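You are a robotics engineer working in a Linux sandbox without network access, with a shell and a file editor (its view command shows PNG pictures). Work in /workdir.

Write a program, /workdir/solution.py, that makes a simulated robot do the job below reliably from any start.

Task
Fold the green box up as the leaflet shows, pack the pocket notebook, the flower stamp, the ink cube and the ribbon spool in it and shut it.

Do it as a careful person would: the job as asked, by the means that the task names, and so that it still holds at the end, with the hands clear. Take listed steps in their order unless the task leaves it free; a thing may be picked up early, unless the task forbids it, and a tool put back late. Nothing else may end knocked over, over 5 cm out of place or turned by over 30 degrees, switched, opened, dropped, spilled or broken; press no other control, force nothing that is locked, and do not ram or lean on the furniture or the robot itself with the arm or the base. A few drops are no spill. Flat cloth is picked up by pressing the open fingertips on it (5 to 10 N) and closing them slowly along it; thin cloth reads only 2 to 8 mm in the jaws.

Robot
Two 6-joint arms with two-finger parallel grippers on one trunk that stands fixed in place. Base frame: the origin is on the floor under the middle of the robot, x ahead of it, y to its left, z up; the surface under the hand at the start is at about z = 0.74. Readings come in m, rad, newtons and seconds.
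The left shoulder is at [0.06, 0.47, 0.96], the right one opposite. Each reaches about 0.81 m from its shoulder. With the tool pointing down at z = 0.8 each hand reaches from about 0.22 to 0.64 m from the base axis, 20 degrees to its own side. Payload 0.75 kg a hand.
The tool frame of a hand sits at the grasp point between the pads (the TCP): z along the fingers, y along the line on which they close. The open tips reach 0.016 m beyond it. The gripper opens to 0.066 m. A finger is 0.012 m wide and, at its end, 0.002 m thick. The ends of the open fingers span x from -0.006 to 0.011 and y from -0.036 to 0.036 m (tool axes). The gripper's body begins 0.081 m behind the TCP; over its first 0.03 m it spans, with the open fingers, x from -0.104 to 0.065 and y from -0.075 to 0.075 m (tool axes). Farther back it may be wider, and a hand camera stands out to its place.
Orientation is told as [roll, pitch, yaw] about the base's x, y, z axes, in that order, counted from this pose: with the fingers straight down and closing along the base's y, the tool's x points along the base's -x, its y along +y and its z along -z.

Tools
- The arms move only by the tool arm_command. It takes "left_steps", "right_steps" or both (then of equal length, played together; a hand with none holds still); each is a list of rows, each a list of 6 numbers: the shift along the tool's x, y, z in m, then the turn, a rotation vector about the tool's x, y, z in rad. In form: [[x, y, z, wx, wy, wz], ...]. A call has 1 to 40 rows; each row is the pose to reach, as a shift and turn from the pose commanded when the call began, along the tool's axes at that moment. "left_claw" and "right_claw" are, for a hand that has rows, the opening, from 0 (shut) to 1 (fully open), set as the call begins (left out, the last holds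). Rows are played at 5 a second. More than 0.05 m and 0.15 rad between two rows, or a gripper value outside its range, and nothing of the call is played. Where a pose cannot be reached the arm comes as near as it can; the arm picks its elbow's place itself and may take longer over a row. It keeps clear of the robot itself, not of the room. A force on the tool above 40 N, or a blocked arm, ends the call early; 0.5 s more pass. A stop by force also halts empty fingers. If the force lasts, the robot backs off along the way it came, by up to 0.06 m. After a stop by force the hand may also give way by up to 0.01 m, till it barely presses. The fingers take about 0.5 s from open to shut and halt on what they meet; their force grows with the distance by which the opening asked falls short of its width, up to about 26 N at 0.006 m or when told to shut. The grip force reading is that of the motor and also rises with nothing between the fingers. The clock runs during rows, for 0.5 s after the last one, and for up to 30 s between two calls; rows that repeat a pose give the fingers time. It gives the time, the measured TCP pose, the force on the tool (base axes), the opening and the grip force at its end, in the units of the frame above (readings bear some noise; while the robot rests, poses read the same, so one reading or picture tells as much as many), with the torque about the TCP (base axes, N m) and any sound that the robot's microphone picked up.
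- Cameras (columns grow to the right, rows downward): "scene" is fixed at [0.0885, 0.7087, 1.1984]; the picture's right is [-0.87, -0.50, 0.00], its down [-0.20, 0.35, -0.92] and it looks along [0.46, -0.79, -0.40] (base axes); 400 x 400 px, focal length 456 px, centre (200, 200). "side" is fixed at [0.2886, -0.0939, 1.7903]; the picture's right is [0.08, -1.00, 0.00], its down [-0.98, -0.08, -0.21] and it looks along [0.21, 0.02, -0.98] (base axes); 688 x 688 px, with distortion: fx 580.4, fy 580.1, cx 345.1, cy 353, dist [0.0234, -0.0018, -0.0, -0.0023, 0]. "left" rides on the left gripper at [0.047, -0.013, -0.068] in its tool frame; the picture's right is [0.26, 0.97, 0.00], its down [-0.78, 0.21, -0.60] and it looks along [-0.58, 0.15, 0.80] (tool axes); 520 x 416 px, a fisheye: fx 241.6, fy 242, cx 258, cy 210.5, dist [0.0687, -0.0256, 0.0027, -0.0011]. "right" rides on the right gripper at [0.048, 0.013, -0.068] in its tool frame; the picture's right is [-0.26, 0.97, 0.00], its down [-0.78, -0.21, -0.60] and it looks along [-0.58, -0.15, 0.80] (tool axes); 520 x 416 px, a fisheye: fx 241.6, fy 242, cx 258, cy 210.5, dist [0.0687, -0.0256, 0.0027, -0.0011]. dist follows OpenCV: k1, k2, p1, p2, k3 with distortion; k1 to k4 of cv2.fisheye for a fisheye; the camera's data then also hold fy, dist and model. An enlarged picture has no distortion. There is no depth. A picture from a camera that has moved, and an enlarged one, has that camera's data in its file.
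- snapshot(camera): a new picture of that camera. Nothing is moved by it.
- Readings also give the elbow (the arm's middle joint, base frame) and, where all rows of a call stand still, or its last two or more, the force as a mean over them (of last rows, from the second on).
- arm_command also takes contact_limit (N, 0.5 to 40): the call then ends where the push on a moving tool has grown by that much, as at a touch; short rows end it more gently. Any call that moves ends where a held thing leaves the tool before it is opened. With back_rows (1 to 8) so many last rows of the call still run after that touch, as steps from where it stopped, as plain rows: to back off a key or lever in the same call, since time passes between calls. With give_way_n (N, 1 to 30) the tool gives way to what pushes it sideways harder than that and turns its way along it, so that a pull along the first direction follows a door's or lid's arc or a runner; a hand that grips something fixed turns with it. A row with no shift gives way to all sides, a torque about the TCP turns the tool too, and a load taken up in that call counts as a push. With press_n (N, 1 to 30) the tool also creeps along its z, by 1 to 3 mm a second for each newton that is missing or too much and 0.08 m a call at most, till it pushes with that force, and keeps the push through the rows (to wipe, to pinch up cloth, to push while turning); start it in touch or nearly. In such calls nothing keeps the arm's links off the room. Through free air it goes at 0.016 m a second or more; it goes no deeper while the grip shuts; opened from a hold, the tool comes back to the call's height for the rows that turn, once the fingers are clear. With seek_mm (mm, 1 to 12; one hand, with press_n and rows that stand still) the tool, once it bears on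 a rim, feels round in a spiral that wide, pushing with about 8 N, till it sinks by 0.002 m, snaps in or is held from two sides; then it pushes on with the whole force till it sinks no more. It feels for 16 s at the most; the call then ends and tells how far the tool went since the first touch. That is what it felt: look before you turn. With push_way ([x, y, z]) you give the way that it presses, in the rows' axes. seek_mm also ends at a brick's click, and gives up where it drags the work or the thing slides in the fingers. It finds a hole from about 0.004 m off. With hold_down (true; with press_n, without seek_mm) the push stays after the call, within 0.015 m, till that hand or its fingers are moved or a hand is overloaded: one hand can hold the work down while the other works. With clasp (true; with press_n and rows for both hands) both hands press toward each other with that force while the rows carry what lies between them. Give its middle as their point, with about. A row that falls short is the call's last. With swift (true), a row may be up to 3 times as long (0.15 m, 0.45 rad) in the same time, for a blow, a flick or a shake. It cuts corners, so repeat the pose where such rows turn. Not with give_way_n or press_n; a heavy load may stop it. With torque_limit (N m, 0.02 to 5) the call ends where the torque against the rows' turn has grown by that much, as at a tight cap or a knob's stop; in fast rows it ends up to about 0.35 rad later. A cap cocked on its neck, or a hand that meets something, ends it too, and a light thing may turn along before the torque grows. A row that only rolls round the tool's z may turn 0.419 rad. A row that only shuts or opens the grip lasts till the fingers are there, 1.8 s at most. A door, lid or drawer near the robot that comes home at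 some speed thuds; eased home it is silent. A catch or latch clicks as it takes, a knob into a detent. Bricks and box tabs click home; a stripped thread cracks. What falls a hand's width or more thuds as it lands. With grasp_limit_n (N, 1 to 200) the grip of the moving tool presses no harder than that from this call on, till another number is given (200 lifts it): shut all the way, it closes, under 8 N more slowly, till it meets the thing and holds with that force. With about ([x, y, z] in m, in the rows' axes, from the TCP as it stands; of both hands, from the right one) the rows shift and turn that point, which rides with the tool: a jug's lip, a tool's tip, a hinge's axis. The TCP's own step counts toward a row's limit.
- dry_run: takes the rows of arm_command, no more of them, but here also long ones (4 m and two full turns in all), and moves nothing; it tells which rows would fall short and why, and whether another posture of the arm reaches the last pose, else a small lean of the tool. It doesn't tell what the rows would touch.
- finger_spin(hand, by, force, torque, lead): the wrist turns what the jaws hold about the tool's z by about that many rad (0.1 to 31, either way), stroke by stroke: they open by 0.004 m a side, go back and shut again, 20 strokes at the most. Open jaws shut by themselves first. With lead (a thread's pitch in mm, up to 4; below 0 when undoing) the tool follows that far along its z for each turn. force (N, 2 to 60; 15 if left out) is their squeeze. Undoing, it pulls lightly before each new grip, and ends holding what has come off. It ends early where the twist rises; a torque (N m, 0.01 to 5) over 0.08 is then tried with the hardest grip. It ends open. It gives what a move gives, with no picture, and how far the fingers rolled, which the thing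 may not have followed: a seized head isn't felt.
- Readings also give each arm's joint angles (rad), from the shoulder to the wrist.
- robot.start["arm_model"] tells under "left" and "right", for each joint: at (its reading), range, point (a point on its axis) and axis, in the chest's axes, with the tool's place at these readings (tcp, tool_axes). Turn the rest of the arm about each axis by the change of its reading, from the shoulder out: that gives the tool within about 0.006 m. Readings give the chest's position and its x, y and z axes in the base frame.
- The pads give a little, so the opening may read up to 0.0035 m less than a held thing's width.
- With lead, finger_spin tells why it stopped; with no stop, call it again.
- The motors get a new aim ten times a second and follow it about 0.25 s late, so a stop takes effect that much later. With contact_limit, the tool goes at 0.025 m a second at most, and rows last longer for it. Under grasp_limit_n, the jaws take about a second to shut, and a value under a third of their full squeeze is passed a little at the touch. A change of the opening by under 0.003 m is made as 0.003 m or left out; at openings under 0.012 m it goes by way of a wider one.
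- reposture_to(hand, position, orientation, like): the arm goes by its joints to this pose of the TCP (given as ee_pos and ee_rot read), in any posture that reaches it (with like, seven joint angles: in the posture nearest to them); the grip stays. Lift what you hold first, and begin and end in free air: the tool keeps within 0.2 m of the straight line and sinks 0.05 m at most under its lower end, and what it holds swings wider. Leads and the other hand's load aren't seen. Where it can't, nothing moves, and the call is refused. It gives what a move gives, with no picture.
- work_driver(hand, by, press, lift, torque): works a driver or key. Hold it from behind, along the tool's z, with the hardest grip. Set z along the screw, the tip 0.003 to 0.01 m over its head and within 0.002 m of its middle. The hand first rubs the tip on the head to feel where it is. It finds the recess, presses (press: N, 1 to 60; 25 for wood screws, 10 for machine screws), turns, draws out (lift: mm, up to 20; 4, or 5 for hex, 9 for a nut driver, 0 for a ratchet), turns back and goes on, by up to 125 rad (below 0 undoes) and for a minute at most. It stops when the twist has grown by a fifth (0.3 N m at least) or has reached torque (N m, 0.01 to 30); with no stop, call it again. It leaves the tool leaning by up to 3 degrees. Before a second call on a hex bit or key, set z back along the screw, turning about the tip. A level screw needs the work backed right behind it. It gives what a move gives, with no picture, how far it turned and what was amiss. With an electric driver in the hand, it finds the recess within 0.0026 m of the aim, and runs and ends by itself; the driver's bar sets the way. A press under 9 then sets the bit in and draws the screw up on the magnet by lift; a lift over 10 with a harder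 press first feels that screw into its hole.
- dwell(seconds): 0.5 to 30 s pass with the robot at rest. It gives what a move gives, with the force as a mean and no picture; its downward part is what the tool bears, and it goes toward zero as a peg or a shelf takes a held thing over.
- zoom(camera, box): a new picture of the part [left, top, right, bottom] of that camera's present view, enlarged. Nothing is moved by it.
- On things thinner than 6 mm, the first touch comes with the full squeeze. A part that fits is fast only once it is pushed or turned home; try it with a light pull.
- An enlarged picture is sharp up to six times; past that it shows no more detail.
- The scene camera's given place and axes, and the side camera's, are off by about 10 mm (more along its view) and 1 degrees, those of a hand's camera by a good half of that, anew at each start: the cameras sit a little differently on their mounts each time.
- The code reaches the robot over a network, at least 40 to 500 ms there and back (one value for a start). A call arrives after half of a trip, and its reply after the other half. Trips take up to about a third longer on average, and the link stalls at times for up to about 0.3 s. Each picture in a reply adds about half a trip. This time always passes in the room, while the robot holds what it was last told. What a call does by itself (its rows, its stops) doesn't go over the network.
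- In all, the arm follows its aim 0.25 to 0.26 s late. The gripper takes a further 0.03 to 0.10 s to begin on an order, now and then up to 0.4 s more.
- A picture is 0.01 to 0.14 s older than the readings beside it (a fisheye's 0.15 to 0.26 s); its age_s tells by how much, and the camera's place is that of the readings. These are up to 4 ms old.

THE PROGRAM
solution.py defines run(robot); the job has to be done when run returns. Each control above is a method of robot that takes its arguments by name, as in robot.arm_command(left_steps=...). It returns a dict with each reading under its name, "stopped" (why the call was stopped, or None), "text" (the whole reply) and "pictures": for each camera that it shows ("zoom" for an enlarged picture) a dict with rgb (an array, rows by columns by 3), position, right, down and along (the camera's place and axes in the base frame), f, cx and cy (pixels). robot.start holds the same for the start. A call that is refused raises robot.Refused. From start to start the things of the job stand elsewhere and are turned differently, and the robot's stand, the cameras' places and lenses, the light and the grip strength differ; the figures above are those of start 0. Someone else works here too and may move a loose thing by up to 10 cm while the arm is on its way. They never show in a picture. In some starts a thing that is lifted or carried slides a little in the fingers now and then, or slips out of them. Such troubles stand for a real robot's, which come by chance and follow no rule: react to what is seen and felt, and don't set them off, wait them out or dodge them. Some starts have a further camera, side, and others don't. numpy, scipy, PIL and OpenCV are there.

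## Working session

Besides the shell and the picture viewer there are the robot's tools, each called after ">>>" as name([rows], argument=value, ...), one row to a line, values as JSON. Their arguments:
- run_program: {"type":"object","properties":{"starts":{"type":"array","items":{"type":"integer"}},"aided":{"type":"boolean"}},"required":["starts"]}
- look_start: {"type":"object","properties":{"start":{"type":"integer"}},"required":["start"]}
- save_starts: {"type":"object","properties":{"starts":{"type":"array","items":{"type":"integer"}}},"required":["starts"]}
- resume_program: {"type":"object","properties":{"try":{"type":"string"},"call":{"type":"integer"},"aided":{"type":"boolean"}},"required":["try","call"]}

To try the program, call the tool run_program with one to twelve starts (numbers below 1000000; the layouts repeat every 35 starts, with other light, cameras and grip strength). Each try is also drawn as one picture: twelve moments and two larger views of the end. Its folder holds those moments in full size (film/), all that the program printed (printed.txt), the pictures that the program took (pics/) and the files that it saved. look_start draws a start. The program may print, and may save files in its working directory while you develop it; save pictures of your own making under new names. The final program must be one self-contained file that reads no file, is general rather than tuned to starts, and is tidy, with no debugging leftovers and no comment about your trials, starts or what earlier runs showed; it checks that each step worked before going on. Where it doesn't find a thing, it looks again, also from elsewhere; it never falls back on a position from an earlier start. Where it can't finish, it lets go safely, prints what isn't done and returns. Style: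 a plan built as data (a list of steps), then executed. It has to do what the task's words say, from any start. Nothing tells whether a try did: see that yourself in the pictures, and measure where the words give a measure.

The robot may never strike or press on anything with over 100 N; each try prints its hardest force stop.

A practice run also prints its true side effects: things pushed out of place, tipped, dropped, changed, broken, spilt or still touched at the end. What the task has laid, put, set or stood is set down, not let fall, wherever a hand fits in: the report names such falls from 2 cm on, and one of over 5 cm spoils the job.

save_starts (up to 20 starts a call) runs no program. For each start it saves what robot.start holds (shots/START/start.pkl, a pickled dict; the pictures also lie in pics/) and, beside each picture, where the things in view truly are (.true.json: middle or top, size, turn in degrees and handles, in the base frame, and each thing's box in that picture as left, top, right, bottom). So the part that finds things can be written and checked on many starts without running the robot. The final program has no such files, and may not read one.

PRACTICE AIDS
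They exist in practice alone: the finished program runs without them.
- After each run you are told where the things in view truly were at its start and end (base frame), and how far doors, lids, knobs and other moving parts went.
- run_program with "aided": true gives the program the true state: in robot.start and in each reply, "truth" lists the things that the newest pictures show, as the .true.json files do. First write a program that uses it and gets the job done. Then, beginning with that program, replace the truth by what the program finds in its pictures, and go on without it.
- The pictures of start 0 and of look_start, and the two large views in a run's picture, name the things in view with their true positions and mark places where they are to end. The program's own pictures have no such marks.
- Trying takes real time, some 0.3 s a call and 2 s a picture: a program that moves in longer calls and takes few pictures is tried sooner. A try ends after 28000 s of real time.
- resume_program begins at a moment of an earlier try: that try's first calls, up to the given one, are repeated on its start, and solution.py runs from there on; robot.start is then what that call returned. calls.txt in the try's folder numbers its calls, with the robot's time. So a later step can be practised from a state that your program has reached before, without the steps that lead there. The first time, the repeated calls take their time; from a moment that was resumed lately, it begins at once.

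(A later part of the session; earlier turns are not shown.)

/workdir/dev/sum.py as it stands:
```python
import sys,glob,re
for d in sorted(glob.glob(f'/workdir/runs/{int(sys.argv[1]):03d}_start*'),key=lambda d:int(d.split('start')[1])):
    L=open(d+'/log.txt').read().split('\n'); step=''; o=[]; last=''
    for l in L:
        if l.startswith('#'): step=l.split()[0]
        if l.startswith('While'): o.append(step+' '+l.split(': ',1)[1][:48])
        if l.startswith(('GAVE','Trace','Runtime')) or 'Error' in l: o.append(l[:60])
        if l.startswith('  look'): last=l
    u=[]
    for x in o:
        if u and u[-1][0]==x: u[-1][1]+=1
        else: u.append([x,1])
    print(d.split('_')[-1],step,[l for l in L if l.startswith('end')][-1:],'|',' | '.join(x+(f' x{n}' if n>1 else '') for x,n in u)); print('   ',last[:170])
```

>>> run_program(starts=[47,54,57,59,67,69,35,36,37,38,40,43], aided=true)

```text
start 47: the program ran to its end; ended at 3114 s after 1411 calls; force stops 0; side effects: none; picture: runs/113_start47/film.png
truly, at the start (base frame, m): green box middle [0.324, 0.016, 0.741], turned 27.0 degrees; pocket notebook middle [0.334, 0.406, 0.748], turned 33.0 degrees; green box inside top [0.324, 0.017, 0.743], turned 27.0 degrees; flower stamp middle [0.435, 0.268, 0.75], turned 91.0 degrees; ink cube middle [0.474, -0.249, 0.75], turned -18.0 degrees; ribbon spool middle [0.349, -0.246, 0.749], turned -158.0 degrees; green box right back ear middle [0.374, 0.159, 0.741], turned to 0.0 degrees (shut 90.0, open 0.0); green box right lid wing middle [0.317, 0.247, 0.741], turned to 0.0 degrees (shut 90.0, open 0.0); green box back wall middle [0.276, 0.109, 0.741], turned to -0.0 degrees (shut 90.0, open 0.0); green box right side middle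 [0.422, 0.067, 0.741], turned to 0.0 degrees (shut 90.0, open 0.0); green box lid middle [0.23, 0.198, 0.741], turned to -0.0 degrees (shut 90.0, open 0.0); green box front wall middle [0.373, -0.078, 0.741], turned to -0.0 degrees (shut 90.0, open 0.0); green box wall top middle [0.385, -0.102, 0.741], turned to -0.0 degrees (shut 90.0, open 0.0); green box inner wall middle [0.397, -0.125, 0.741], turned to 0.0 degrees (shut 90.0, open 0.0); green box left front ear middle [0.276, -0.13, 0.741], turned to -0.0 degrees (shut 90.0, open 0.0); green box lid flap middle [0.186, 0.283, 0.741], turned to 0.0 degrees (shut 90.0, open 0.0)
truly, at the end (base frame, m): green box middle [0.4, -0.259, 0.741], turned -10.0 degrees; pocket notebook middle [0.411, -0.222, 0.751], turned -101.0 degrees; green box inside top [0.4, -0.257, 0.743], turned -10.0 degrees; flower stamp middle [0.345, -0.275, 0.753], turned -10.0 degrees; ink cube middle [0.45, -0.293, 0.753], turned -9.0 degrees; ribbon spool middle [0.398, -0.285, 0.752], turned 148.0 degrees; green box wall top middle [0.386, -0.336, 0.789], turned to 81.8 degrees (shut 90.0, open 0.0); green box lid flap middle [0.414, -0.181, 0.942], turned to 32.1 degrees (shut 90.0, open 0.0); green box front wall middle [0.386, -0.339, 0.765], turned to 89.4 degrees (shut 90.0, open 0.0); green box right front ear middle [0.443, -0.346, 0.765], turned to 89.6 degrees (shut 90.0, open 0.0); green box inner wall middle [0.387, -0.332, 0.766], turned to 97.2 degrees (shut 90.0, open 0.0); green box left front ear middle [0.33, -0.326, 0.765], turned to 89.6 degrees (shut 90.0, open 0.0)
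truly, parts that move: green box right back ear turns from 90 (shut) to 0 (open) degrees: 0 at the start, -75.5 to 149 on the way, 88.7 at the end; green box right lid wing turns from 90 (shut) to 0 (open) degrees: 0 at the start, -1.4 to 154.3 on the way, 86.8 at the end; green box back wall turns from 90 (shut) to 0 (open) degrees: -0 at the start, -1.5 to 90.5 on the way, 47.3 at the end; green box right side turns from 90 (shut) to 0 (open) degrees: 0 at the start, 0 to 159.8 on the way, 89.3 at the end; green box lid turns from 90 (shut) to 0 (open) degrees: -0 at the start, -0.8 to 89.8 on the way, 50.8 at the end; green box front wall turns from 90 (shut) to 0 (open) degrees: -0 at the start, -0.2 to 90.6 on the way, 89.4 at the end; green box wall top turns from 90 (shut) to 0 (open) degrees: -0 at the start, -0.5 to 88.5 on the way, 81.8 at the end; green box inner wall turns from 90 (shut) to 0 (open) degrees: 0 at the start, 0 to 128.3 on the way, 97.2 at the end

start 54: the program ran to its end; ended at 2679 s after 1213 calls; force stops 0; side effects: none; picture: runs/113_start54/film.png
truly, at the start (base frame, m): green box middle [0.286, -0.124, 0.741], turned 2.0 degrees; pocket notebook middle [0.33, 0.373, 0.748], turned 119.0 degrees; green box inside top [0.286, -0.122, 0.743], turned 2.0 degrees; flower stamp middle [0.435, 0.229, 0.75], turned 45.0 degrees; ink cube middle [0.517, -0.314, 0.75], turned -147.0 degrees; ribbon spool middle [0.425, -0.369, 0.749], turned 111.0 degrees; green box right lid wing middle [0.377, 0.089, 0.741], turned to 0.0 degrees (shut 90.0, open 0.0); green box lid middle [0.278, 0.082, 0.741], turned to 0.0 degrees (shut 90.0, open 0.0); green box right front ear middle [0.4, -0.226, 0.741], turned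 to -0.0 degrees (shut 90.0, open 0.0); green box lid flap middle [0.274, 0.177, 0.741], turned to 0.0 degrees (shut 90.0, open 0.0); green box right side middle [0.396, -0.119, 0.741], turned to 0.0 degrees (shut 90.0, open 0.0); green box right back ear middle [0.391, -0.014, 0.741], turned to 0.0 degrees (shut 90.0, open 0.0); green box back wall middle [0.282, -0.018, 0.741], turned to -0.0 degrees (shut 90.0, open 0.0); green box front wall middle [0.29, -0.229, 0.741], turned to -0.0 degrees (shut 90.0, open 0.0); green box wall top middle [0.291, -0.256, 0.741], turned to -0.0 degrees (shut 90.0, open 0.0); green box inner wall middle [0.292, -0.282, 0.741], turned to 0.0 degrees (shut 90.0, open 0.0)
truly, at the end (base frame, m): green box middle [0.381, -0.02, 0.741], turned 0.0 degrees; pocket notebook middle [0.381, 0.018, 0.751], turned 92.0 degrees; flower stamp middle [0.328, -0.048, 0.753], turned 0.0 degrees; ink cube middle [0.434, -0.046, 0.753], turned -90.0 degrees; ribbon spool middle [0.381, -0.051, 0.752], turned 124.0 degrees
truly, parts that move: green box right lid wing turns from 90 (shut) to 0 (open) degrees: 0 at the start, 0 to 150.5 on the way, 89.5 at the end; green box lid turns from 90 (shut) to 0 (open) degrees: 0 at the start, -1 to 93.9 on the way, 93 at the end; green box right front ear turns from 90 (shut) to 0 (open) degrees: -0 at the start, -75.2 to 145.6 on the way, 89.6 at the end; green box lid flap turns from 90 (shut) to 0 (open) degrees: 0 at the start, -0.1 to 141.1 on the way, 86.6 at the end; green box right side turns from 90 (shut) to 0 (open) degrees: 0 at the start, 0 to 159.7 on the way, 90 at the end; green box right back ear turns from 90 (shut) to 0 (open) degrees: 0 at the start, -75.2 to 147.6 on the way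, 89.4 at the end; green box back wall turns from 90 (shut) to 0 (open) degrees: -0 at the start, -1.4 to 90.5 on the way, 87.3 at the end; green box front wall turns from 90 (shut) to 0 (open) degrees: -0 at the start, -0.2 to 90.7 on the way, 89.5 at the end

start 57: the program ran to its end; ended at 2368 s after 1171 calls; force stops 0; side effects: none; picture: runs/113_start57/film.png
truly, at the start (base frame, m): green box middle [0.337, -0.133, 0.741], turned 29.0 degrees; pocket notebook middle [0.366, 0.324, 0.748], turned 19.0 degrees; green box inside top [0.336, -0.131, 0.743], turned 29.0 degrees; flower stamp middle [0.29, 0.2, 0.75], turned -4.0 degrees; ink cube middle [0.256, -0.353, 0.75], turned -158.0 degrees; ribbon spool middle [0.428, -0.369, 0.749], turned -48.0 degrees; green box left front ear middle [0.293, -0.28, 0.741], turned to -0.0 degrees (shut 90.0, open 0.0); green box lid middle [0.237, 0.047, 0.741], turned to -0.0 degrees (shut 90.0, open 0.0); green box front wall middle [0.388, -0.225, 0.741], turned to -0.0 degrees (shut 90.0, open 0.0); green box wall top middle [0.401, -0.248, 0.741], turned to -0.0 degrees (shut 90.0, open 0.0); green box right lid wing middle [0.323, 0.098, 0.741], turned to 0.0 degrees (shut 90.0, open 0.0); green box inner wall middle [0.414, -0.271, 0.741], turned to 0.0 degrees (shut 90.0, open 0.0); green box back wall middle [0.285, -0.041, 0.741], turned to -0.0 degrees (shut 90.0, open 0.0); green box right back ear middle [0.382, 0.012, 0.741], turned to 0.0 degrees (shut 90.0, open 0.0); green box left side middle [0.24, -0.186, 0.741], turned to 0.0 degrees (shut 90.0, open 0.0); green box lid flap middle [0.19, 0.13, 0.741], turned to 0.0 degrees (shut 90.0, open 0.0)
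truly, at the end (base frame, m): green box middle [0.407, -0.018, 0.741], turned -2.0 degrees; pocket notebook middle [0.408, 0.019, 0.751], turned -92.0 degrees; green box inside top [0.407, -0.016, 0.743], turned -2.0 degrees; flower stamp middle [0.357, -0.043, 0.753], turned -91.0 degrees; ink cube middle [0.455, -0.046, 0.753], turned -1.0 degrees; ribbon spool middle [0.406, -0.044, 0.752], turned -49.0 degrees
truly, parts that move: green box left front ear turns from 90 (shut) to 0 (open) degrees: -0 at the start, -70.9 to 143.3 on the way, 89.6 at the end; green box lid turns from 90 (shut) to 0 (open) degrees: -0 at the start, -2.1 to 95 on the way, 93.8 at the end; green box front wall turns from 90 (shut) to 0 (open) degrees: -0 at the start, -0.3 to 90.7 on the way, 89.5 at the end; green box wall top turns from 90 (shut) to 0 (open) degrees: -0 at the start, -0.3 to 87.6 on the way, 78.5 at the end; green box right lid wing turns from 90 (shut) to 0 (open) degrees: 0 at the start, 0 to 155.6 on the way, 92.5 at the end; green box inner wall turns from 90 (shut) to 0 (open) degrees: 0 at the start, 0 to 138.5 on the way, 100.5 at the end; green box back wall turns from 90 (shut) to 0 (open) degrees: -0 at the start, -1.3 to 90.5 on the way, 87.4 at the end; green box right back ear turns from 90 (shut) to 0 (open) degrees: 0 at the start, -76.4 to 150.8 on the way, 89.4 at the end

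start 59: the program ran to its end; ended at 1634 s after 746 calls; force stops 1, the hardest at 41 N; side effects: none; picture: runs/113_start59/film.png
truly, at the start (base frame, m): green box middle [0.284, 0.22, 0.741], turned -158.0 degrees; pocket notebook middle [0.275, 0.479, 0.748], turned -16.0 degrees; green box inside top [0.285, 0.218, 0.743], turned -158.0 degrees; flower stamp middle [0.377, 0.463, 0.75], turned -51.0 degrees; ink cube middle [0.284, -0.145, 0.75], turned 100.0 degrees; ribbon spool middle [0.37, -0.243, 0.749], turned 45.0 degrees; green box right lid wing middle [0.268, -0.011, 0.741], turned to 0.0 degrees (shut 90.0, open 0.0); green box lid middle [0.36, 0.029, 0.741], turned to 0.0 degrees (shut 90.0, open 0.0); green box right back ear middle [0.221, 0.082, 0.741], turned to 0.0 degrees (shut 90.0, open 0.0); green box back wall middle [0.323, 0.122, 0.741], turned to -0.0 degrees (shut 90.0, open 0.0); green box lid flap middle [0.395, -0.06, 0.741], turned to 0.0 degrees (shut 90.0, open 0.0); green box left front ear middle [0.347, 0.36, 0.741], turned to -0.0 degrees (shut 90.0, open 0.0); green box left lid wing middle [0.454, 0.063, 0.741], turned to 0.0 degrees (shut 90.0, open 0.0); green box right side middle [0.182, 0.179, 0.741], turned to 0.0 degrees (shut 90.0, open 0.0); green box left back ear middle [0.425, 0.163, 0.741], turned to 0.0 degrees (shut 90.0, open 0.0); green box left side middle [0.387, 0.26, 0.741], turned to 0.0 degrees (shut 90.0, open 0.0)
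truly, at the end (base frame, m): green box middle [0.419, 0.569, 0.758], turned -173.0 degrees; pocket notebook middle [0.477, 0.523, 0.748], turned 0.0 degrees; green box inside top [0.419, 0.567, 0.76], turned -173.0 degrees; ink cube middle [0.479, -0.496, 0.75], turned 91.0 degrees; ribbon spool middle [0.374, -0.498, 0.749], turned -22.0 degrees; green box inner wall middle [0.408, 0.661, 0.805], turned to 77.5 degrees (shut 90.0, open 0.0); green box right side middle [0.333, 0.559, 0.783], turned to 89.5 degrees (shut 90.0, open 0.0); green box right back ear middle [0.369, 0.482, 0.785], turned to 84.8 degrees (shut 90.0, open 0.0); green box wall top middle [0.405, 0.682, 0.793], turned to 32.7 degrees (shut 90.0, open 0.0); green box right front ear middle [0.352, 0.641, 0.78], turned to 86.8 degrees (shut 90.0, open 0.0); green box left back ear middle [0.488, 0.497, 0.783], turned to 85.5 degrees (shut 90.0, open 0.0); green box left side middle [0.505, 0.58, 0.781], turned to 90.6 degrees (shut 90.0, open 0.0); green box front wall middle [0.407, 0.665, 0.773], turned to 49.6 degrees (shut 90.0, open 0.0); green box left front ear middle [0.466, 0.655, 0.778], turned to 87.7 degrees (shut 90.0, open 0.0); green box back wall middle [0.432, 0.464, 0.761], turned to -1.9 degrees (shut 90.0, open 0.0); green box lid middle [0.444, 0.365, 0.76], turned to -1.3 degrees (shut 90.0, open 0.0)
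truly, parts that move: green box right lid wing turns from 90 (shut) to 0 (open) degrees: 0 at the start, 0 to 1.3 on the way, 1.3 at the end; green box lid turns from 90 (shut) to 0 (open) degrees: 0 at the start, -1.3 to 0.1 on the way, -1.3 at the end; green box right back ear turns from 90 (shut) to 0 (open) degrees: 0 at the start, -71.8 to 148.6 on the way, 84.8 at the end; green box back wall turns from 90 (shut) to 0 (open) degrees: -0 at the start, -1.9 to 3.6 on the way, -1.9 at the end; green box lid flap turns from 90 (shut) to 0 (open) degrees: 0 at the start, -0.1 to 0.3 on the way, 0.3 at the end; green box left front ear turns from 90 (shut) to 0 (open) degrees: -0 at the start, -76.9 to 145 on the way, 87.7 at the end; green box left lid wing turns from 90 (shut) to 0 (open) degrees: 0 at the start, 0 to 0.6 on the way, 0.4 at the end; green box right side turns from 90 (shut) to 0 (open) degrees: 0 at the start, 0 to 158.7 on the way, 89.5 at the end

start 67: the program ran to its end; ended at 2361 s after 1221 calls; force stops 0; side effects: none; picture: runs/113_start67/film.png
truly, at the start (base frame, m): green box middle [0.41, 0.154, 0.741], turned -11.0 degrees; pocket notebook middle [0.597, 0.553, 0.748], turned -105.0 degrees; green box inside top [0.411, 0.156, 0.743], turned -11.0 degrees; flower stamp middle [0.687, 0.296, 0.75], turned 118.0 degrees; ink cube middle [0.429, -0.323, 0.75], turned 155.0 degrees; ribbon spool middle [0.432, -0.14, 0.749], turned 78.0 degrees; green box inner wall middle [0.381, -0.002, 0.741], turned to 0.0 degrees (shut 90.0, open 0.0); green box wall top middle [0.386, 0.024, 0.741], turned to -0.0 degrees (shut 90.0, open 0.0); green box front wall middle [0.391, 0.05, 0.741], turned to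 -0.0 degrees (shut 90.0, open 0.0); green box left front ear middle [0.282, 0.069, 0.741], turned to -0.0 degrees (shut 90.0, open 0.0); green box left back ear middle [0.322, 0.277, 0.741], turned to 0.0 degrees (shut 90.0, open 0.0); green box right front ear middle [0.498, 0.028, 0.741], turned to -0.0 degrees (shut 90.0, open 0.0); green box left lid wing middle [0.351, 0.377, 0.741], turned to 0.0 degrees (shut 90.0, open 0.0); green box back wall middle [0.43, 0.257, 0.741], turned to -0.0 degrees (shut 90.0, open 0.0); green box left side middle [0.302, 0.174, 0.741], turned to 0.0 degrees (shut 90.0, open 0.0); green box lid middle [0.449, 0.356, 0.741], turned to 0.0 degrees (shut 90.0, open 0.0)
truly, at the end (base frame, m): green box middle [0.411, -0.046, 0.741], turned -1.0 degrees; pocket notebook middle [0.411, -0.006, 0.751], turned -91.0 degrees; green box inside top [0.411, -0.044, 0.743], turned -1.0 degrees; flower stamp middle [0.361, -0.073, 0.753], turned 179.0 degrees; ink cube middle [0.464, -0.071, 0.753], turned 179.0 degrees; ribbon spool middle [0.412, -0.071, 0.752], turned -2.0 degrees
truly, parts that move: green box inner wall turns from 90 (shut) to 0 (open) degrees: 0 at the start, 0 to 106.9 on the way, 91.7 at the end; green box wall top turns from 90 (shut) to 0 (open) degrees: -0 at the start, -0.7 to 97.5 on the way, 87.4 at the end; green box front wall turns from 90 (shut) to 0 (open) degrees: -0 at the start, -0.2 to 90.5 on the way, 89.4 at the end; green box left front ear turns from 90 (shut) to 0 (open) degrees: -0 at the start, -71.7 to 142.1 on the way, 89.6 at the end; green box left back ear turns from 90 (shut) to 0 (open) degrees: 0 at the start, -71.6 to 147.1 on the way, 89.4 at the end; green box right front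 ear turns from 90 (shut) to 0 (open) degrees: -0 at the start, -76.3 to 146.7 on the way, 89.6 at the end; green box left lid wing turns from 90 (shut) to 0 (open) degrees: 0 at the start, 0 to 159.6 on the way, 94.9 at the end; green box back wall turns from 90 (shut) to 0 (open) degrees: -0 at the start, -1.4 to 90.5 on the way, 87.4 at the end

start 69: the program ran to its end; ended at 2604 s after 1245 calls; force stops 0; side effects: none; picture: runs/113_start69/film.png
truly, at the start (base frame, m): green box middle [0.331, 0.099, 0.741], turned -138.0 degrees; pocket notebook middle [0.286, 0.367, 0.748], turned 100.0 degrees; green box inside top [0.332, 0.098, 0.743], turned -138.0 degrees; flower stamp middle [0.418, 0.325, 0.75], turned -40.0 degrees; ink cube middle [0.292, -0.333, 0.75], turned 120.0 degrees; ribbon spool middle [0.56, -0.212, 0.749], turned -139.0 degrees; green box right back ear middle [0.319, -0.052, 0.741], turned to 0.0 degrees (shut 90.0, open 0.0); green box right lid wing middle [0.396, -0.123, 0.741], turned to 0.0 degrees (shut 90.0, open 0.0); green box left front ear middle [0.341, 0.252, 0.741], turned to -0.0 degrees (shut 90.0, open 0.0); green box back wall middle [0.402, 0.021, 0.741], turned to -0.0 degrees (shut 90.0, open 0.0); green box left side middle [0.413, 0.173, 0.741], turned to 0.0 degrees (shut 90.0, open 0.0); green box lid middle [0.468, -0.054, 0.741], turned to 0.0 degrees (shut 90.0, open 0.0); green box right side middle [0.249, 0.025, 0.741], turned to 0.0 degrees (shut 90.0, open 0.0); green box front wall middle [0.261, 0.177, 0.741], turned to -0.0 degrees (shut 90.0, open 0.0); green box wall top middle [0.243, 0.197, 0.741], turned to -0.0 degrees (shut 90.0, open 0.0); green box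 inner wall middle [0.225, 0.217, 0.741], turned to 0.0 degrees (shut 90.0, open 0.0)
truly, at the end (base frame, m): green box middle [0.407, -0.047, 0.741], turned 180.0 degrees; pocket notebook middle [0.41, -0.086, 0.751], turned 89.0 degrees; green box inside top [0.407, -0.049, 0.743], turned 180.0 degrees; flower stamp middle [0.36, -0.02, 0.753], turned -2.0 degrees; ink cube middle [0.459, -0.023, 0.753], turned 179.0 degrees
truly, parts that move: green box right back ear turns from 90 (shut) to 0 (open) degrees: 0 at the start, -73.1 to 147.5 on the way, 89.4 at the end; green box right lid wing turns from 90 (shut) to 0 (open) degrees: 0 at the start, 0 to 159 on the way, 94.2 at the end; green box left front ear turns from 90 (shut) to 0 (open) degrees: -0 at the start, -76.4 to 148.7 on the way, 89.6 at the end; green box back wall turns from 90 (shut) to 0 (open) degrees: -0 at the start, -1.2 to 90.5 on the way, 87.5 at the end; green box left side turns from 90 (shut) to 0 (open) degrees: 0 at the start, 0 to 160.1 on the way, 90.4 at the end; green box lid turns from 90 (shut) to 0 (open) degrees: 0 at the start, -0.4 to 95 on the way, 94.8 at the end; green box right side turns from 90 (shut) to 0 (open) degrees: 0 at the start, 0 to 159.1 on the way, 89.7 at the end; green box front wall turns from 90 (shut) to 0 (open) degrees: -0 at the start, -0.2 to 90.7 on the way, 89.5 at the end

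start 35: the program ran to its end; ended at 2697 s after 1204 calls; force stops 0; side effects: none; picture: runs/113_start35/film.png
truly, at the start (base frame, m): green box middle [0.487, -0.109, 0.741], turned -1.0 degrees; pocket notebook middle [0.627, 0.297, 0.748], turned -35.0 degrees; green box inside top [0.487, -0.107, 0.743], turned -1.0 degrees; flower stamp middle [0.43, 0.277, 0.75], turned 10.0 degrees; ink cube middle [0.37, -0.438, 0.75], turned -88.0 degrees; ribbon spool middle [0.558, -0.429, 0.749], turned -169.0 degrees; green box left lid wing middle [0.39, 0.101, 0.741], turned to 0.0 degrees (shut 90.0, open 0.0); green box left front ear middle [0.376, -0.215, 0.741], turned to -0.0 degrees (shut 90.0, open 0.0); green box left back ear middle [0.379, -0.003, 0.741], turned to 0.0 degrees (shut 90.0, open 0.0); green box left side middle [0.377, -0.108, 0.741], turned to 0.0 degrees (shut 90.0, open 0.0); green box front wall middle [0.486, -0.214, 0.741], turned to -0.0 degrees (shut 90.0, open 0.0); green box lid middle [0.49, 0.096, 0.741], turned to 0.0 degrees (shut 90.0, open 0.0); green box wall top middle [0.486, -0.241, 0.741], turned to -0.0 degrees (shut 90.0, open 0.0); green box back wall middle [0.489, -0.004, 0.741], turned to -0.0 degrees (shut 90.0, open 0.0); green box inner wall middle [0.485, -0.268, 0.741], turned to 0.0 degrees (shut 90.0, open 0.0); green box lid flap middle [0.491, 0.192, 0.741], turned to 0.0 degrees (shut 90.0, open 0.0)
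truly, at the end (base frame, m): green box middle [0.411, -0.022, 0.741], turned -2.0 degrees; pocket notebook middle [0.413, 0.015, 0.751], turned -91.0 degrees; green box inside top [0.411, -0.02, 0.743], turned -2.0 degrees; flower stamp middle [0.362, -0.049, 0.753], turned 87.0 degrees; ink cube middle [0.462, -0.048, 0.753], turned -2.0 degrees; ribbon spool middle [0.41, -0.052, 0.752], turned -155.0 degrees
truly, parts that move: green box left lid wing turns from 90 (shut) to 0 (open) degrees: 0 at the start, 0 to 158.5 on the way, 94.1 at the end; green box left front ear turns from 90 (shut) to 0 (open) degrees: -0 at the start, -70.6 to 146.5 on the way, 89.6 at the end; green box left back ear turns from 90 (shut) to 0 (open) degrees: 0 at the start, -70.5 to 150.7 on the way, 89.4 at the end; green box left side turns from 90 (shut) to 0 (open) degrees: 0 at the start, 0 to 158.3 on the way, 89.6 at the end; green box front wall turns from 90 (shut) to 0 (open) degrees: -0 at the start, -0.2 to 90.5 on the way, 89.4 at the end; green box lid turns from 90 (shut) to 0 (open) degrees: 0 at the start, -0.6 to 93.7 on the way, 93.6 at the end; green box wall top turns from 90 (shut) to 0 (open) degrees: -0 at the start, -0.1 to 97.9 on the way, 86.8 at the end; green box back wall turns from 90 (shut) to 0 (open) degrees: -0 at the start, -1.4 to 90.5 on the way, 87.4 at the end

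start 36: the program ran to its end; ended at 2415 s after 1117 calls; force stops 0; side effects: none; picture: runs/113_start36/film.png
truly, at the start (base frame, m): green box middle [0.408, -0.031, 0.741], turned 31.0 degrees; pocket notebook middle [0.575, 0.264, 0.748], turned 57.0 degrees; green box inside top [0.407, -0.029, 0.743], turned 31.0 degrees; flower stamp middle [0.51, 0.414, 0.75], turned 90.0 degrees; ink cube middle [0.261, -0.429, 0.75], turned -89.0 degrees; ribbon spool middle [0.278, -0.313, 0.749], turned -107.0 degrees; green box left lid wing middle [0.216, 0.098, 0.741], turned to 0.0 degrees (shut 90.0, open 0.0); green box lid middle [0.303, 0.146, 0.741], turned to -0.0 degrees (shut 90.0, open 0.0); green box left front ear middle [0.368, -0.179, 0.741], turned to -0.0 degrees (shut 90.0, open 0.0); green box left back ear middle [0.26, 0.003, 0.741], turned to 0.0 degrees (shut 90.0, open 0.0); green box back wall middle [0.354, 0.06, 0.741], turned to -0.0 degrees (shut 90.0, open 0.0); green box left side middle [0.313, -0.087, 0.741], turned to 0.0 degrees (shut 90.0, open 0.0); green box lid flap middle [0.255, 0.228, 0.741], turned to 0.0 degrees (shut 90.0, open 0.0); green box right lid wing middle [0.388, 0.2, 0.741], turned to 0.0 degrees (shut 90.0, open 0.0); green box front wall middle [0.461, -0.121, 0.741], turned to -0.0 degrees (shut 90.0, open 0.0); green box wall top middle [0.475, -0.144, 0.741], turned to -0.0 degrees (shut 90.0, open 0.0)
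truly, at the end (base frame, m): green box middle [0.401, -0.015, 0.741], turned -1.0 degrees; pocket notebook middle [0.404, 0.022, 0.751], turned 88.0 degrees; green box inside top [0.402, -0.014, 0.743], turned -1.0 degrees; flower stamp middle [0.351, -0.04, 0.753], turned -2.0 degrees; ink cube middle [0.448, -0.043, 0.753], turned 89.0 degrees; ribbon spool middle [0.4, -0.046, 0.752], turned -154.0 degrees
truly, parts that move: green box left lid wing turns from 90 (shut) to 0 (open) degrees: 0 at the start, 0 to 156.9 on the way, 93.1 at the end; green box lid turns from 90 (shut) to 0 (open) degrees: -0 at the start, -0.4 to 95 on the way, 94.7 at the end; green box left front ear turns from 90 (shut) to 0 (open) degrees: -0 at the start, -71.5 to 144.5 on the way, 89.6 at the end; green box left back ear turns from 90 (shut) to 0 (open) degrees: 0 at the start, -71.5 to 150.7 on the way, 89.4 at the end; green box back wall turns from 90 (shut) to 0 (open) degrees: -0 at the start, -1.3 to 90.5 on the way, 87.5 at the end; green box left side turns from 90 (shut) to 0 (open) degrees: 0 at the start, 0 to 158.6 on the way, 89.7 at the end; green box lid flap turns from 90 (shut) to 0 (open) degrees: 0 at the start, -0.1 to 141.7 on the way, 85 at the end; green box right lid wing turns from 90 (shut) to 0 (open) degrees: 0 at the start, 0 to 158.4 on the way, 94.2 at the end

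start 37: the program ran to its end; ended at 1516 s after 713 calls; force stops 0; side effects: none; picture: runs/113_start37/film.png
truly, at the start (base frame, m): green box middle [0.414, -0.011, 0.741], turned -153.0 degrees; pocket notebook middle [0.523, 0.348, 0.748], turned -67.0 degrees; green box inside top [0.415, -0.013, 0.743], turned -153.0 degrees; flower stamp middle [0.306, 0.419, 0.75], turned 101.0 degrees; ink cube middle [0.567, -0.36, 0.75], turned -135.0 degrees; ribbon spool middle [0.344, -0.246, 0.749], turned 75.0 degrees; green box inner wall middle [0.342, 0.13, 0.741], turned to 0.0 degrees (shut 90.0, open 0.0); green box wall top middle [0.354, 0.106, 0.741], turned to -0.0 degrees (shut 90.0, open 0.0); green box front wall middle [0.366, 0.082, 0.741], turned to -0.0 degrees (shut 90.0, open 0.0); green box left front ear middle [0.464, 0.134, 0.741], turned to -0.0 degrees (shut 90.0, open 0.0); green box left side middle [0.512, 0.039, 0.741], turned to 0.0 degrees (shut 90.0, open 0.0); green box right front ear middle [0.267, 0.034, 0.741], turned to -0.0 degrees (shut 90.0, open 0.0); green box right side middle [0.316, -0.061, 0.741], turned to 0.0 degrees (shut 90.0, open 0.0); green box right back ear middle [0.364, -0.155, 0.741], turned to 0.0 degrees (shut 90.0, open 0.0); green box back wall middle [0.462, -0.105, 0.741], turned to -0.0 degrees (shut 90.0, open 0.0); green box left back ear middle [0.56, -0.055, 0.741], turned to 0.0 degrees (shut 90.0, open 0.0)
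truly, at the end (base frame, m): green box middle [0.399, 0.096, 0.741], turned 177.0 degrees; pocket notebook middle [0.523, 0.348, 0.748], turned -67.0 degrees; green box inside top [0.399, 0.095, 0.743], turned 177.0 degrees; flower stamp middle [0.306, 0.419, 0.75], turned 101.0 degrees; ink cube middle [0.567, -0.36, 0.75], turned -135.0 degrees; ribbon spool middle [0.38, -0.5, 0.749], turned 3.0 degrees
truly, parts that move: green box inner wall turns from 90 (shut) to 0 (open) degrees: 0 at the start, 0 to 137.6 on the way, 105.1 at the end; green box wall top turns from 90 (shut) to 0 (open) degrees: -0 at the start, -0.2 to 87.4 on the way, 73.7 at the end; green box front wall turns from 90 (shut) to 0 (open) degrees: -0 at the start, -0.2 to 90.7 on the way, 89.7 at the end; green box left front ear turns from 90 (shut) to 0 (open) degrees: -0 at the start, -76.7 to 145.2 on the way, 89.6 at the end; green box left side turns from 90 (shut) to 0 (open) degrees: 0 at the start, 0 to 160.2 on the way, 90.5 at the end; green box right front ear turns from 90 (shut) to 0 (open) degrees: -0 at the start, -71.8 to 143.2 on the way, 89.6 at the end; green box right side turns from 90 (shut) to 0 (open) degrees: 0 at the start, 0 to 158.6 on the way, 90.4 at the end; green box right back ear turns from 90 (shut) to 0 (open) degrees: 0 at the start, -71.7 to 148.1 on the way, 82.7 at the end

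start 38: the program ran to its end; ended at 2174 s after 1188 calls; force stops 0; side effects: none; picture: runs/113_start38/film.png
truly, at the start (base frame, m): green box middle [0.462, -0.072, 0.741], turned 12.0 degrees; pocket notebook middle [0.426, 0.448, 0.748], turned 172.0 degrees; green box inside top [0.462, -0.07, 0.743], turned 12.0 degrees; flower stamp middle [0.415, 0.306, 0.75], turned 11.0 degrees; ink cube middle [0.36, -0.3, 0.75], turned -139.0 degrees; ribbon spool middle [0.518, -0.426, 0.749], turned -167.0 degrees; green box lid middle [0.421, 0.13, 0.741], turned to 0.0 degrees (shut 90.0, open 0.0); green box lid flap middle [0.402, 0.223, 0.741], turned to 0.0 degrees (shut 90.0, open 0.0); green box left lid wing middle [0.322, 0.112, 0.741], turned to 0.0 degrees (shut 90.0, open 0.0); green box right lid wing middle [0.518, 0.153, 0.741], turned to 0.0 degrees (shut 90.0, open 0.0); green box back wall middle [0.441, 0.032, 0.741], turned to -0.0 degrees (shut 90.0, open 0.0); green box left back ear middle [0.333, 0.009, 0.741], turned to 0.0 degrees (shut 90.0, open 0.0); green box left side middle [0.354, -0.094, 0.741], turned to 0.0 degrees (shut 90.0, open 0.0); green box left front ear middle [0.376, -0.199, 0.741], turned to -0.0 degrees (shut 90.0, open 0.0); green box right back ear middle [0.549, 0.053, 0.741], turned to 0.0 degrees (shut 90.0, open 0.0); green box front wall middle [0.483, -0.175, 0.741], turned to -0.0 degrees (shut 90.0, open 0.0)
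truly, at the end (base frame, m): green box middle [0.414, -0.097, 0.741], turned -3.0 degrees; pocket notebook middle [0.414, -0.046, 0.769], turned 84.0 degrees; green box inside top [0.414, -0.095, 0.743], turned -3.0 degrees; flower stamp middle [0.415, 0.306, 0.75], turned 11.0 degrees; ink cube middle [0.374, -0.507, 0.75], turned 180.0 degrees; ribbon spool middle [0.518, -0.426, 0.749], turned -167.0 degrees
truly, parts that move: green box lid turns from 90 (shut) to 0 (open) degrees: 0 at the start, -0.5 to 14.6 on the way, 2.5 at the end; green box lid flap turns from 90 (shut) to 0 (open) degrees: 0 at the start, -0.1 to 141.2 on the way, 83.9 at the end; green box left lid wing turns from 90 (shut) to 0 (open) degrees: 0 at the start, 0 to 159 on the way, 94.8 at the end; green box right lid wing turns from 90 (shut) to 0 (open) degrees: 0 at the start, 0 to 159.7 on the way, 94.6 at the end; green box back wall turns from 90 (shut) to 0 (open) degrees: -0 at the start, -1.3 to 42.8 on the way, 22.6 at the end; green box left back ear turns from 90 (shut) to 0 (open) degrees: 0 at the start, -73.9 to 153.4 on the way, 88.3 at the end; green box left side turns from 90 (shut) to 0 (open) degrees: 0 at the start, 0 to 159.3 on the way, 91.6 at the end; green box left front ear turns from 90 (shut) to 0 (open) degrees: -0 at the start, -73.9 to 142.5 on the way, 89.6 at the end

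start 40: the program ran to its end; ended at 2252 s after 1143 calls; force stops 0; side effects: none; picture: runs/113_start40/film.png
truly, at the start (base frame, m): green box middle [0.38, -0.008, 0.741], turned 0.0 degrees; pocket notebook middle [0.552, 0.345, 0.748], turned 19.0 degrees; green box inside top [0.38, -0.006, 0.743], turned 0.0 degrees; flower stamp middle [0.398, 0.36, 0.75], turned -117.0 degrees; ink cube middle [0.56, -0.299, 0.75], turned -78.0 degrees; ribbon spool middle [0.672, -0.304, 0.749], turned 83.0 degrees; green box lid middle [0.378, 0.197, 0.741], turned to 0.0 degrees (shut 90.0, open 0.0); green box back wall middle [0.379, 0.097, 0.741], turned to -0.0 degrees (shut 90.0, open 0.0); green box left lid wing middle [0.278, 0.2, 0.741], turned to 0.0 degrees (shut 90.0, open 0.0); green box right lid wing middle [0.478, 0.201, 0.741], turned to 0.0 degrees (shut 90.0, open 0.0); green box lid flap middle [0.378, 0.293, 0.741], turned to 0.0 degrees (shut 90.0, open 0.0); green box left back ear middle [0.269, 0.096, 0.741], turned to 0.0 degrees (shut 90.0, open 0.0); green box right back ear middle [0.489, 0.097, 0.741], turned to 0.0 degrees (shut 90.0, open 0.0); green box left front ear middle [0.27, -0.116, 0.741], turned to -0.0 degrees (shut 90.0, open 0.0); green box inner wall middle [0.381, -0.167, 0.741], turned to 0.0 degrees (shut 90.0, open 0.0); green box wall top middle [0.38, -0.14, 0.741], turned to -0.0 degrees (shut 90.0, open 0.0)
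truly, at the end (base frame, m): green box middle [0.407, -0.029, 0.741], turned 0.0 degrees; pocket notebook middle [0.406, 0.01, 0.751], turned -91.0 degrees; green box inside top [0.407, -0.027, 0.743], turned 0.0 degrees; flower stamp middle [0.353, -0.038, 0.753], turned 179.0 degrees; ink cube middle [0.458, -0.056, 0.753], turned -92.0 degrees; ribbon spool middle [0.407, -0.056, 0.752], turned 127.0 degrees
truly, parts that move: green box lid turns from 90 (shut) to 0 (open) degrees: 0 at the start, -0.4 to 94.5 on the way, 94.1 at the end; green box back wall turns from 90 (shut) to 0 (open) degrees: -0 at the start, -1.3 to 90.5 on the way, 87.4 at the end; green box left lid wing turns from 90 (shut) to 0 (open) degrees: 0 at the start, 0 to 160 on the way, 94.8 at the end; green box right lid wing turns from 90 (shut) to 0 (open) degrees: 0 at the start, 0 to 158.7 on the way, 94.4 at the end; green box lid flap turns from 90 (shut) to 0 (open) degrees: 0 at the start, -0.1 to 139.3 on the way, 85.6 at the end; green box left back ear turns from 90 (shut) to 0 (open) degrees: 0 at the start, -72.4 to 150.5 on the way, 89.4 at the end; green box right back ear turns from 90 (shut) to 0 (open) degrees: 0 at the start, -76.2 to 147.2 on the way, 89.4 at the end; green box left front ear turns from 90 (shut) to 0 (open) degrees: -0 at the start, -72.4 to 144.9 on the way, 89.6 at the end

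start 43: the program ran to its end; ended at 2356 s after 1197 calls; force stops 0; side effects: none; picture: runs/113_start43/film.png
truly, at the start (base frame, m): green box middle [0.386, -0.045, 0.741], turned 20.0 degrees; pocket notebook middle [0.438, 0.3, 0.748], turned -119.0 degrees; green box inside top [0.386, -0.043, 0.743], turned 20.0 degrees; flower stamp middle [0.521, 0.425, 0.75], turned -165.0 degrees; ink cube middle [0.503, -0.246, 0.75], turned 58.0 degrees; ribbon spool middle [0.41, -0.453, 0.749], turned 160.0 degrees; green box lid middle [0.315, 0.148, 0.741], turned to 0.0 degrees (shut 90.0, open 0.0); green box back wall middle [0.35, 0.054, 0.741], turned to -0.0 degrees (shut 90.0, open 0.0); green box right lid wing middle [0.407, 0.185, 0.741], turned to 0.0 degrees (shut 90.0, open 0.0); green box left lid wing middle [0.22, 0.116, 0.741], turned to 0.0 degrees (shut 90.0, open 0.0); green box lid flap middle [0.281, 0.237, 0.741], turned to 0.0 degrees (shut 90.0, open 0.0); green box right back ear middle [0.453, 0.092, 0.741], turned to 0.0 degrees (shut 90.0, open 0.0); green box left back ear middle [0.247, 0.015, 0.741], turned to 0.0 degrees (shut 90.0, open 0.0); green box left front ear middle [0.321, -0.184, 0.741], turned to -0.0 degrees (shut 90.0, open 0.0); green box left side middle [0.283, -0.083, 0.741], turned to 0.0 degrees (shut 90.0, open 0.0); green box front wall middle [0.423, -0.143, 0.741], turned to -0.0 degrees (shut 90.0, open 0.0)
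truly, at the end (base frame, m): green box middle [0.416, -0.014, 0.741], turned -1.0 degrees; pocket notebook middle [0.415, 0.022, 0.751], turned 89.0 degrees; green box inside top [0.416, -0.012, 0.743], turned -1.0 degrees; flower stamp middle [0.363, -0.041, 0.753], turned 90.0 degrees; ink cube middle [0.466, -0.042, 0.753], turned 89.0 degrees; ribbon spool middle [0.415, -0.043, 0.752], turned 169.0 degrees
truly, parts that move: green box lid turns from 90 (shut) to 0 (open) degrees: 0 at the start, -0.5 to 95 on the way, 94.9 at the end; green box back wall turns from 90 (shut) to 0 (open) degrees: -0 at the start, -1.4 to 90.6 on the way, 87.5 at the end; green box right lid wing turns from 90 (shut) to 0 (open) degrees: 0 at the start, 0 to 157.5 on the way, 93.7 at the end; green box left lid wing turns from 90 (shut) to 0 (open) degrees: 0 at the start, 0 to 158 on the way, 93.8 at the end; green box lid flap turns from 90 (shut) to 0 (open) degrees: 0 at the start, -0.1 to 141.2 on the way, 84.8 at the end; green box right back ear turns from 90 (shut) to 0 (open) degrees: 0 at the start, -76.2 to 155.3 on the way, 89.4 at the end; green box left back ear turns from 90 (shut) to 0 (open) degrees: 0 at the start, -71.4 to 147.8 on the way, 89.4 at the end; green box left front ear turns from 90 (shut) to 0 (open) degrees: -0 at the start, -71.5 to 141.5 on the way, 89.6 at the end
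```

```bash
cd /workdir; python3 dev/sum.py 113
```

```text
start35 #26 ['end [1204 p282 2697s real 2354 cpu 381]'] | #17 the left lid wing hangs over the table's edge.
      look 1198 (408,-16,-1.1) err(0.2,0.0,-0.0) wt=103/87 iw=56/92 bw=90/87 lid=90/94 lf=90/86
start36 #26 ['end [1117 p257 2415s real 2135 cpu 310]'] | 
      look 1111 (407,-18,-1.2) err(0.1,-0.7,-0.2) wt=119/77 iw=60/102 bw=88/88 lid=107/95 lf=90/85
start37 #13 ['end [713 p158 1516s real 1661 cpu 266]'] | GAVE UP fold the back wall up
      look 705 (399,96,177.6) err(0.3,-0.9,0.1) fw=90/90 wt=90/74 iw=64/105 bw=-0 lid=23/24
start38 #22 ['end [1188 p319 2174s real 1994 cpu 232]'] | #22 the pocket notebook keeps moving. x4 | GAVE UP pack the pocket notebook
      look 1178 (417,-90,-2.8) err(0.6,-0.4,-0.0) iw=105/98
start40 #26 ['end [1143 p264 2252s real 2031 cpu 249]'] | #15 the card clung to a fingertip.
      look 1137 (412,-29,-0.4) err(0.3,-0.3,-0.1) wt=91/73 iw=92/106 bw=89/87 lid=104/94 lf=90/86
start43 #26 ['end [1197 p270 2356s real 2261 cpu 379]'] | #1 the jaws missed the pocket notebook.
      look 1191 (411,-19,-1.1) err(0.7,-1.6,0.0) iw=70/92 bw=87/88 lid=106/95 lf=90/85
start47 #26 ['end [1411 p330 3114s real 2607 cpu 334]'] | #26 the lid catches on a wall. x2 | #26 no grip takes the pocket notebook where it belon | GAVE UP shut the lid
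      look 1403 (402,-264,-10.7) err(0.0,-0.4,-0.1) wt=96/82 bw=47/47 lid=51/51 rlw=92/87
start54 #26 ['end [1213 p282 2679s real 2212 cpu 284]'] | #7 the box has been moved. x2
      look 1207 (386,-21,-0.4) err(0.5,-0.6,-0.1) wt=123/79 iw=56/100 bw=88/87 lid=112/93 lf=90/87
start57 #26 ['end [1171 p262 2368s real 2292 cpu 327]'] | 
      look 1165 (409,-19,-2.4) err(0.2,-0.0,-0.3) wt=104/78 iw=64/100 bw=88/87 lid=92/94 lf=90/86
start59 #12 ['end [746 p164 1634s real 1904 cpu 351]'] | #12 the arm stopped in row 3 (right hand): the force | #12 the box does not look as it should. x5 | GAVE UP lock the inner wall
      look 738 (403,50,-176.1) err(81.3,512.0,-3.2) fw=90 wt=84 iw=96
start67 #26 ['end [1221 p280 2361s real 2285 cpu 273]'] | #4 the jaws missed the ink cube.
      look 1213 (408,-47,-0.7) err(-1.2,-0.8,0.3) ls=93/90 wt=96/87 iw=88/92 bw=87/87 lid=106/93 lf=90/87
start69 #26 ['end [1245 p285 2604s real 2261 cpu 249]'] | #23 the jaws missed the ink cube.
      look 1239 (410,-46,-179.8) err(0.5,0.3,0.0) iw=104/99 bw=88/88 lid=94/95 lf=90/85
```

```bash
cd /workdir; for p in 59:12 37:12 38:21 47:26; do s=${p%:*}; echo == $s; sed -n "/^#${p#*:} /,\$p" runs/113_start$s/log.txt | cut -c1-170 | head -42; done
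```

```text
== 59
#12 lock the inner wall [614 p141 1231s real 1267 cpu 164]
  way 614 l 0.88 le=15,fl=1
  way 616 r 0.88 sp=(-36, 45),le=30,sp=270,be=0
  TEXT 635 stopped in row 2 (left hand): the held thing left the tool
  TEXT 639 stopped in row 3 (left hand): the held thing left the tool
  way 648 r 1.00 al=-45,le=65,sw=-10,fl=0
  TEXT 656 stopped in row 3 (right hand): the force on the tool passed its limit at 41 N (the readings are from after the stop)
While trying to lock the inner wall: the arm stopped in row 3 (right hand): the force on the tool passed its limit at 41 N.
  look 674 (403,50,-176.1) err(81.3,512.0,-3.2) fw=90 wt=84 iw=96
While trying to lock the inner wall: the box does not look as it should.
  look 690 (403,50,-176.1) err(81.3,512.0,-3.2) fw=90 wt=84 iw=96
While trying to lock the inner wall: the box does not look as it should.
  look 706 (403,50,-176.1) err(81.3,512.0,-3.2) fw=90 wt=84 iw=96
While trying to lock the inner wall: the box does not look as it should.
  look 722 (403,50,-176.1) err(81.3,512.0,-3.2) fw=90 wt=84 iw=96
While trying to lock the inner wall: the box does not look as it should.
  look 738 (403,50,-176.1) err(81.3,512.0,-3.2) fw=90 wt=84 iw=96
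While trying to lock the inner wall: the box does not look as it should.
GAVE UP lock the inner wall
end [746 p164 1634s real 1904 cpu 351]
== 37
#12 lock the inner wall [503 p116 908s real 894 cpu 110]
  way 503 l 0.88 le=15,fl=1
  way 505 r 0.92 sp=(-36, 62),le=20,sp=270,be=-30
  TEXT 528 stopped in row 3 (left hand): the held thing left the tool
  way 536 r 0.53 al=-45,le=65,sw=0,fl=0
  TEXT 549 heard: click, click
  look 564 (405,85,176.3) err(-0.1,0.0,-0.0) fw=90/89 wt=92/86 iw=76/94
#13 fold the back wall up [564 p123 1031s real 1012 cpu 117]
  way 564 r 1.00 al=0,le=40,sw=0,sp=90
  way 564 l 1.00 al=0,le=0,fl=0
  look 593 (404,87,176.4) err(0.5,-0.3,-0.1) fw=96/89 wt=40/82 iw=122/97 bw=-0 lid=22/21
  way 593 r 1.00 al=0,le=40,sw=0,sp=90
  way 593 l 1.00 al=0,le=0,fl=0
  look 621 (402,89,177.0) err(0.5,-0.6,0.2) fw=96/90 wt=41/80 iw=120/99 bw=-0 lid=23/23
  way 621 r 1.00 al=0,le=40,sw=0,sp=90
  way 621 l 1.00 al=0,le=0,fl=0
  look 649 (402,91,177.4) err(0.2,-0.6,0.1) fw=91/90 wt=74/78 bw=-0 lid=23/23
  way 649 r 1.00 al=0,le=40,sw=0,sp=90
  way 649 l 1.00 al=0,le=0,fl=0
  look 676 (400,94,177.5) err(0.1,-0.8,-0.1) fw=95/90 wt=45/75 iw=122/104 bw=-0 lid=23/23
  way 676 r 1.00 al=0,le=40,sw=0,sp=90
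  way 676 l 1.00 al=0,le=0,fl=0
  look 705 (399,96,177.6) err(0.3,-0.9,0.1) fw=90/90 wt=90/74 iw=64/105 bw=-0 lid=23/24
GAVE UP fold the back wall up
end [713 p158 1516s real 1661 cpu 266]
== 38
#21 raise the lid again [874 p198 1653s real 1532 cpu 174]
  way 874 l 0.79 al=25,le=40,sw=-15,sp=0
  way 874 r 1.00 al=0,le=0,fl=0
  look 902 (412,-77,-2.8) err(0.5,-0.2,-0.1) fw=90/90 wt=84/81 iw=106/98 bw=32 lid=6/3
#22 pack the pocket notebook [902 p205 1717s real 1600 cpu 183]
  way 902 l 0.43 go=0,si=180,le=25,fl=1
  things 907 pn(426,449,172.0) err(-0.4,0.8,0)
  things 922 pn missing
  things 929 pn missing
  things 932 pn(417,-40,-105.5) err(2.8,6.0,-9)
  look 940 (418,-89,-2.8) err(0.8,0.5,-0.0) lbe=91/88 iw=105/98
  way 940 r 0.99 go=0,si=180,le=0,fl=0
  things 945 pn missing
  things 950 pn missing
  things 953 pn(417,-38,-105.5) err(3.0,7.6,-9)
  way 953 r 0.99 go=0,si=180,le=0,fl=0
  things 956 pn missing
  things 961 pn missing
  things 964 pn(417,-39,-105.5) err(2.8,7.4,-9)
  way 964 r 0.99 go=0,si=180,le=0,fl=0
  things 967 pn missing
  things 972 pn missing
  things 975 pn(417,-39,-107.0) err(2.8,7.4,-11)
  way 975 r 0.99 go=0,si=180,le=0,fl=0
  things 978 pn missing
  things 983 pn missing
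  things 986 pn(417,-39,-107.0) err(2.8,7.4,-11)
While trying to pack the pocket notebook: the pocket notebook keeps moving.
  look 998 (418,-90,-2.8) err(0.7,0.0,0.0) iw=105/98
  way 1000 r 0.99 go=0,si=180,le=0,fl=0
  things 1005 pn missing
  things 1010 pn missing
  things 1013 pn(417,-39,-105.5) err(2.6,7.2,-9)
  way 1013 r 0.99 go=0,si=180,le=0,fl=0
  things 1016 pn missing
  things 1021 pn missing
  things 1024 pn(417,-39,-107.0) err(2.7,7.3,-11)
  way 1024 r 0.99 go=0,si=180,le=0,fl=0
  things 1027 pn missing
  things 1032 pn missing
  things 1035 pn(417,-38,-105.5) err(3.0,7.8,-9)
  way 1035 r 0.99 go=0,si=180,le=0,fl=0
== 47
#26 shut the lid [1183 p281 2571s real 2162 cpu 247]
  way 1183 l 1.00 al=0,le=40,sw=0,sp=90
  way 1183 r 1.00 le=55,sw=0,sp=0
  TEXT 1184 head pan, tilt: [0.059, 0.977]
  TEXT 1185 head pan, tilt: [0.059, 0.977]
  TEXT 1186 head pan, tilt: [0.059, 0.977]
  TEXT 1187 head pan, tilt: [0.059, 0.977]
  TEXT 1191 head pan, tilt: [0.059, 0.977]
  TEXT 1192 head pan, tilt: [0.059, 0.977]
  TEXT 1193 head pan, tilt: [0.059, 0.977]
  TEXT 1194 head pan, tilt: [0.059, 0.977]
  TEXT 1195 head pan, tilt: [0.059, 0.977]
  TEXT 1196 head pan, tilt: [0.059, 0.977]
  TEXT 1197 head pan, tilt: [0.059, 0.977]
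  TEXT 1198 head pan, tilt: [0.059, 0.977]
  TEXT 1199 head pan, tilt: [0.059, 0.977]
  TEXT 1200 head pan, tilt: [0.059, 0.977]
  TEXT 1201 head pan, tilt: [0.059, 0.977]
  TEXT 1202 head pan, tilt: [0.059, 0.977]
  TEXT 1203 head pan, tilt: [0.059, 0.977]
  TEXT 1204 head pan, tilt: [0.059, 0.977]
  TEXT 1205 head pan, tilt: [0.059, 0.977]
  TEXT 1206 head pan, tilt: [0.059, 0.977]
  TEXT 1207 head pan, tilt: [0.059, 0.977]
  TEXT 1208 head pan, tilt: [0.059, 0.977]
  look 1211 (412,-22,-0.2) err(0.9,0.2,0.0) wt=96/82 iw=86/97 lid=54/68 lf=91/83
  way 1211 r 1.00 le=50,sw=0,sp=0
  TEXT 1212 head pan, tilt: [0.059, 0.977]
  TEXT 1213 head pan, tilt: [0.059, 0.977]
  TEXT 1214 head pan, tilt: [0.059, 0.977]
  TEXT 1215 head pan, tilt: [0.059, 0.977]
  TEXT 1216 head pan, tilt: [0.059, 0.977]
  TEXT 1217 head pan, tilt: [0.059, 0.977]
  TEXT 1218 head pan, tilt: [0.059, 0.977]
  TEXT 1219 head pan, tilt: [0.059, 0.977]
  TEXT 1220 head pan, tilt: [0.059, 0.977]
  TEXT 1221 head pan, tilt: [0.059, 0.977]
  TEXT 1222 head pan, tilt: [0.059, 0.977]
  TEXT 1223 head pan, tilt: [0.059, 0.977]
  TEXT 1224 head pan, tilt: [0.059, 0.977]
  TEXT 1225 head pan, tilt: [0.059, 0.977]
  TEXT 1226 head pan, tilt: [0.059, 0.977]
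```

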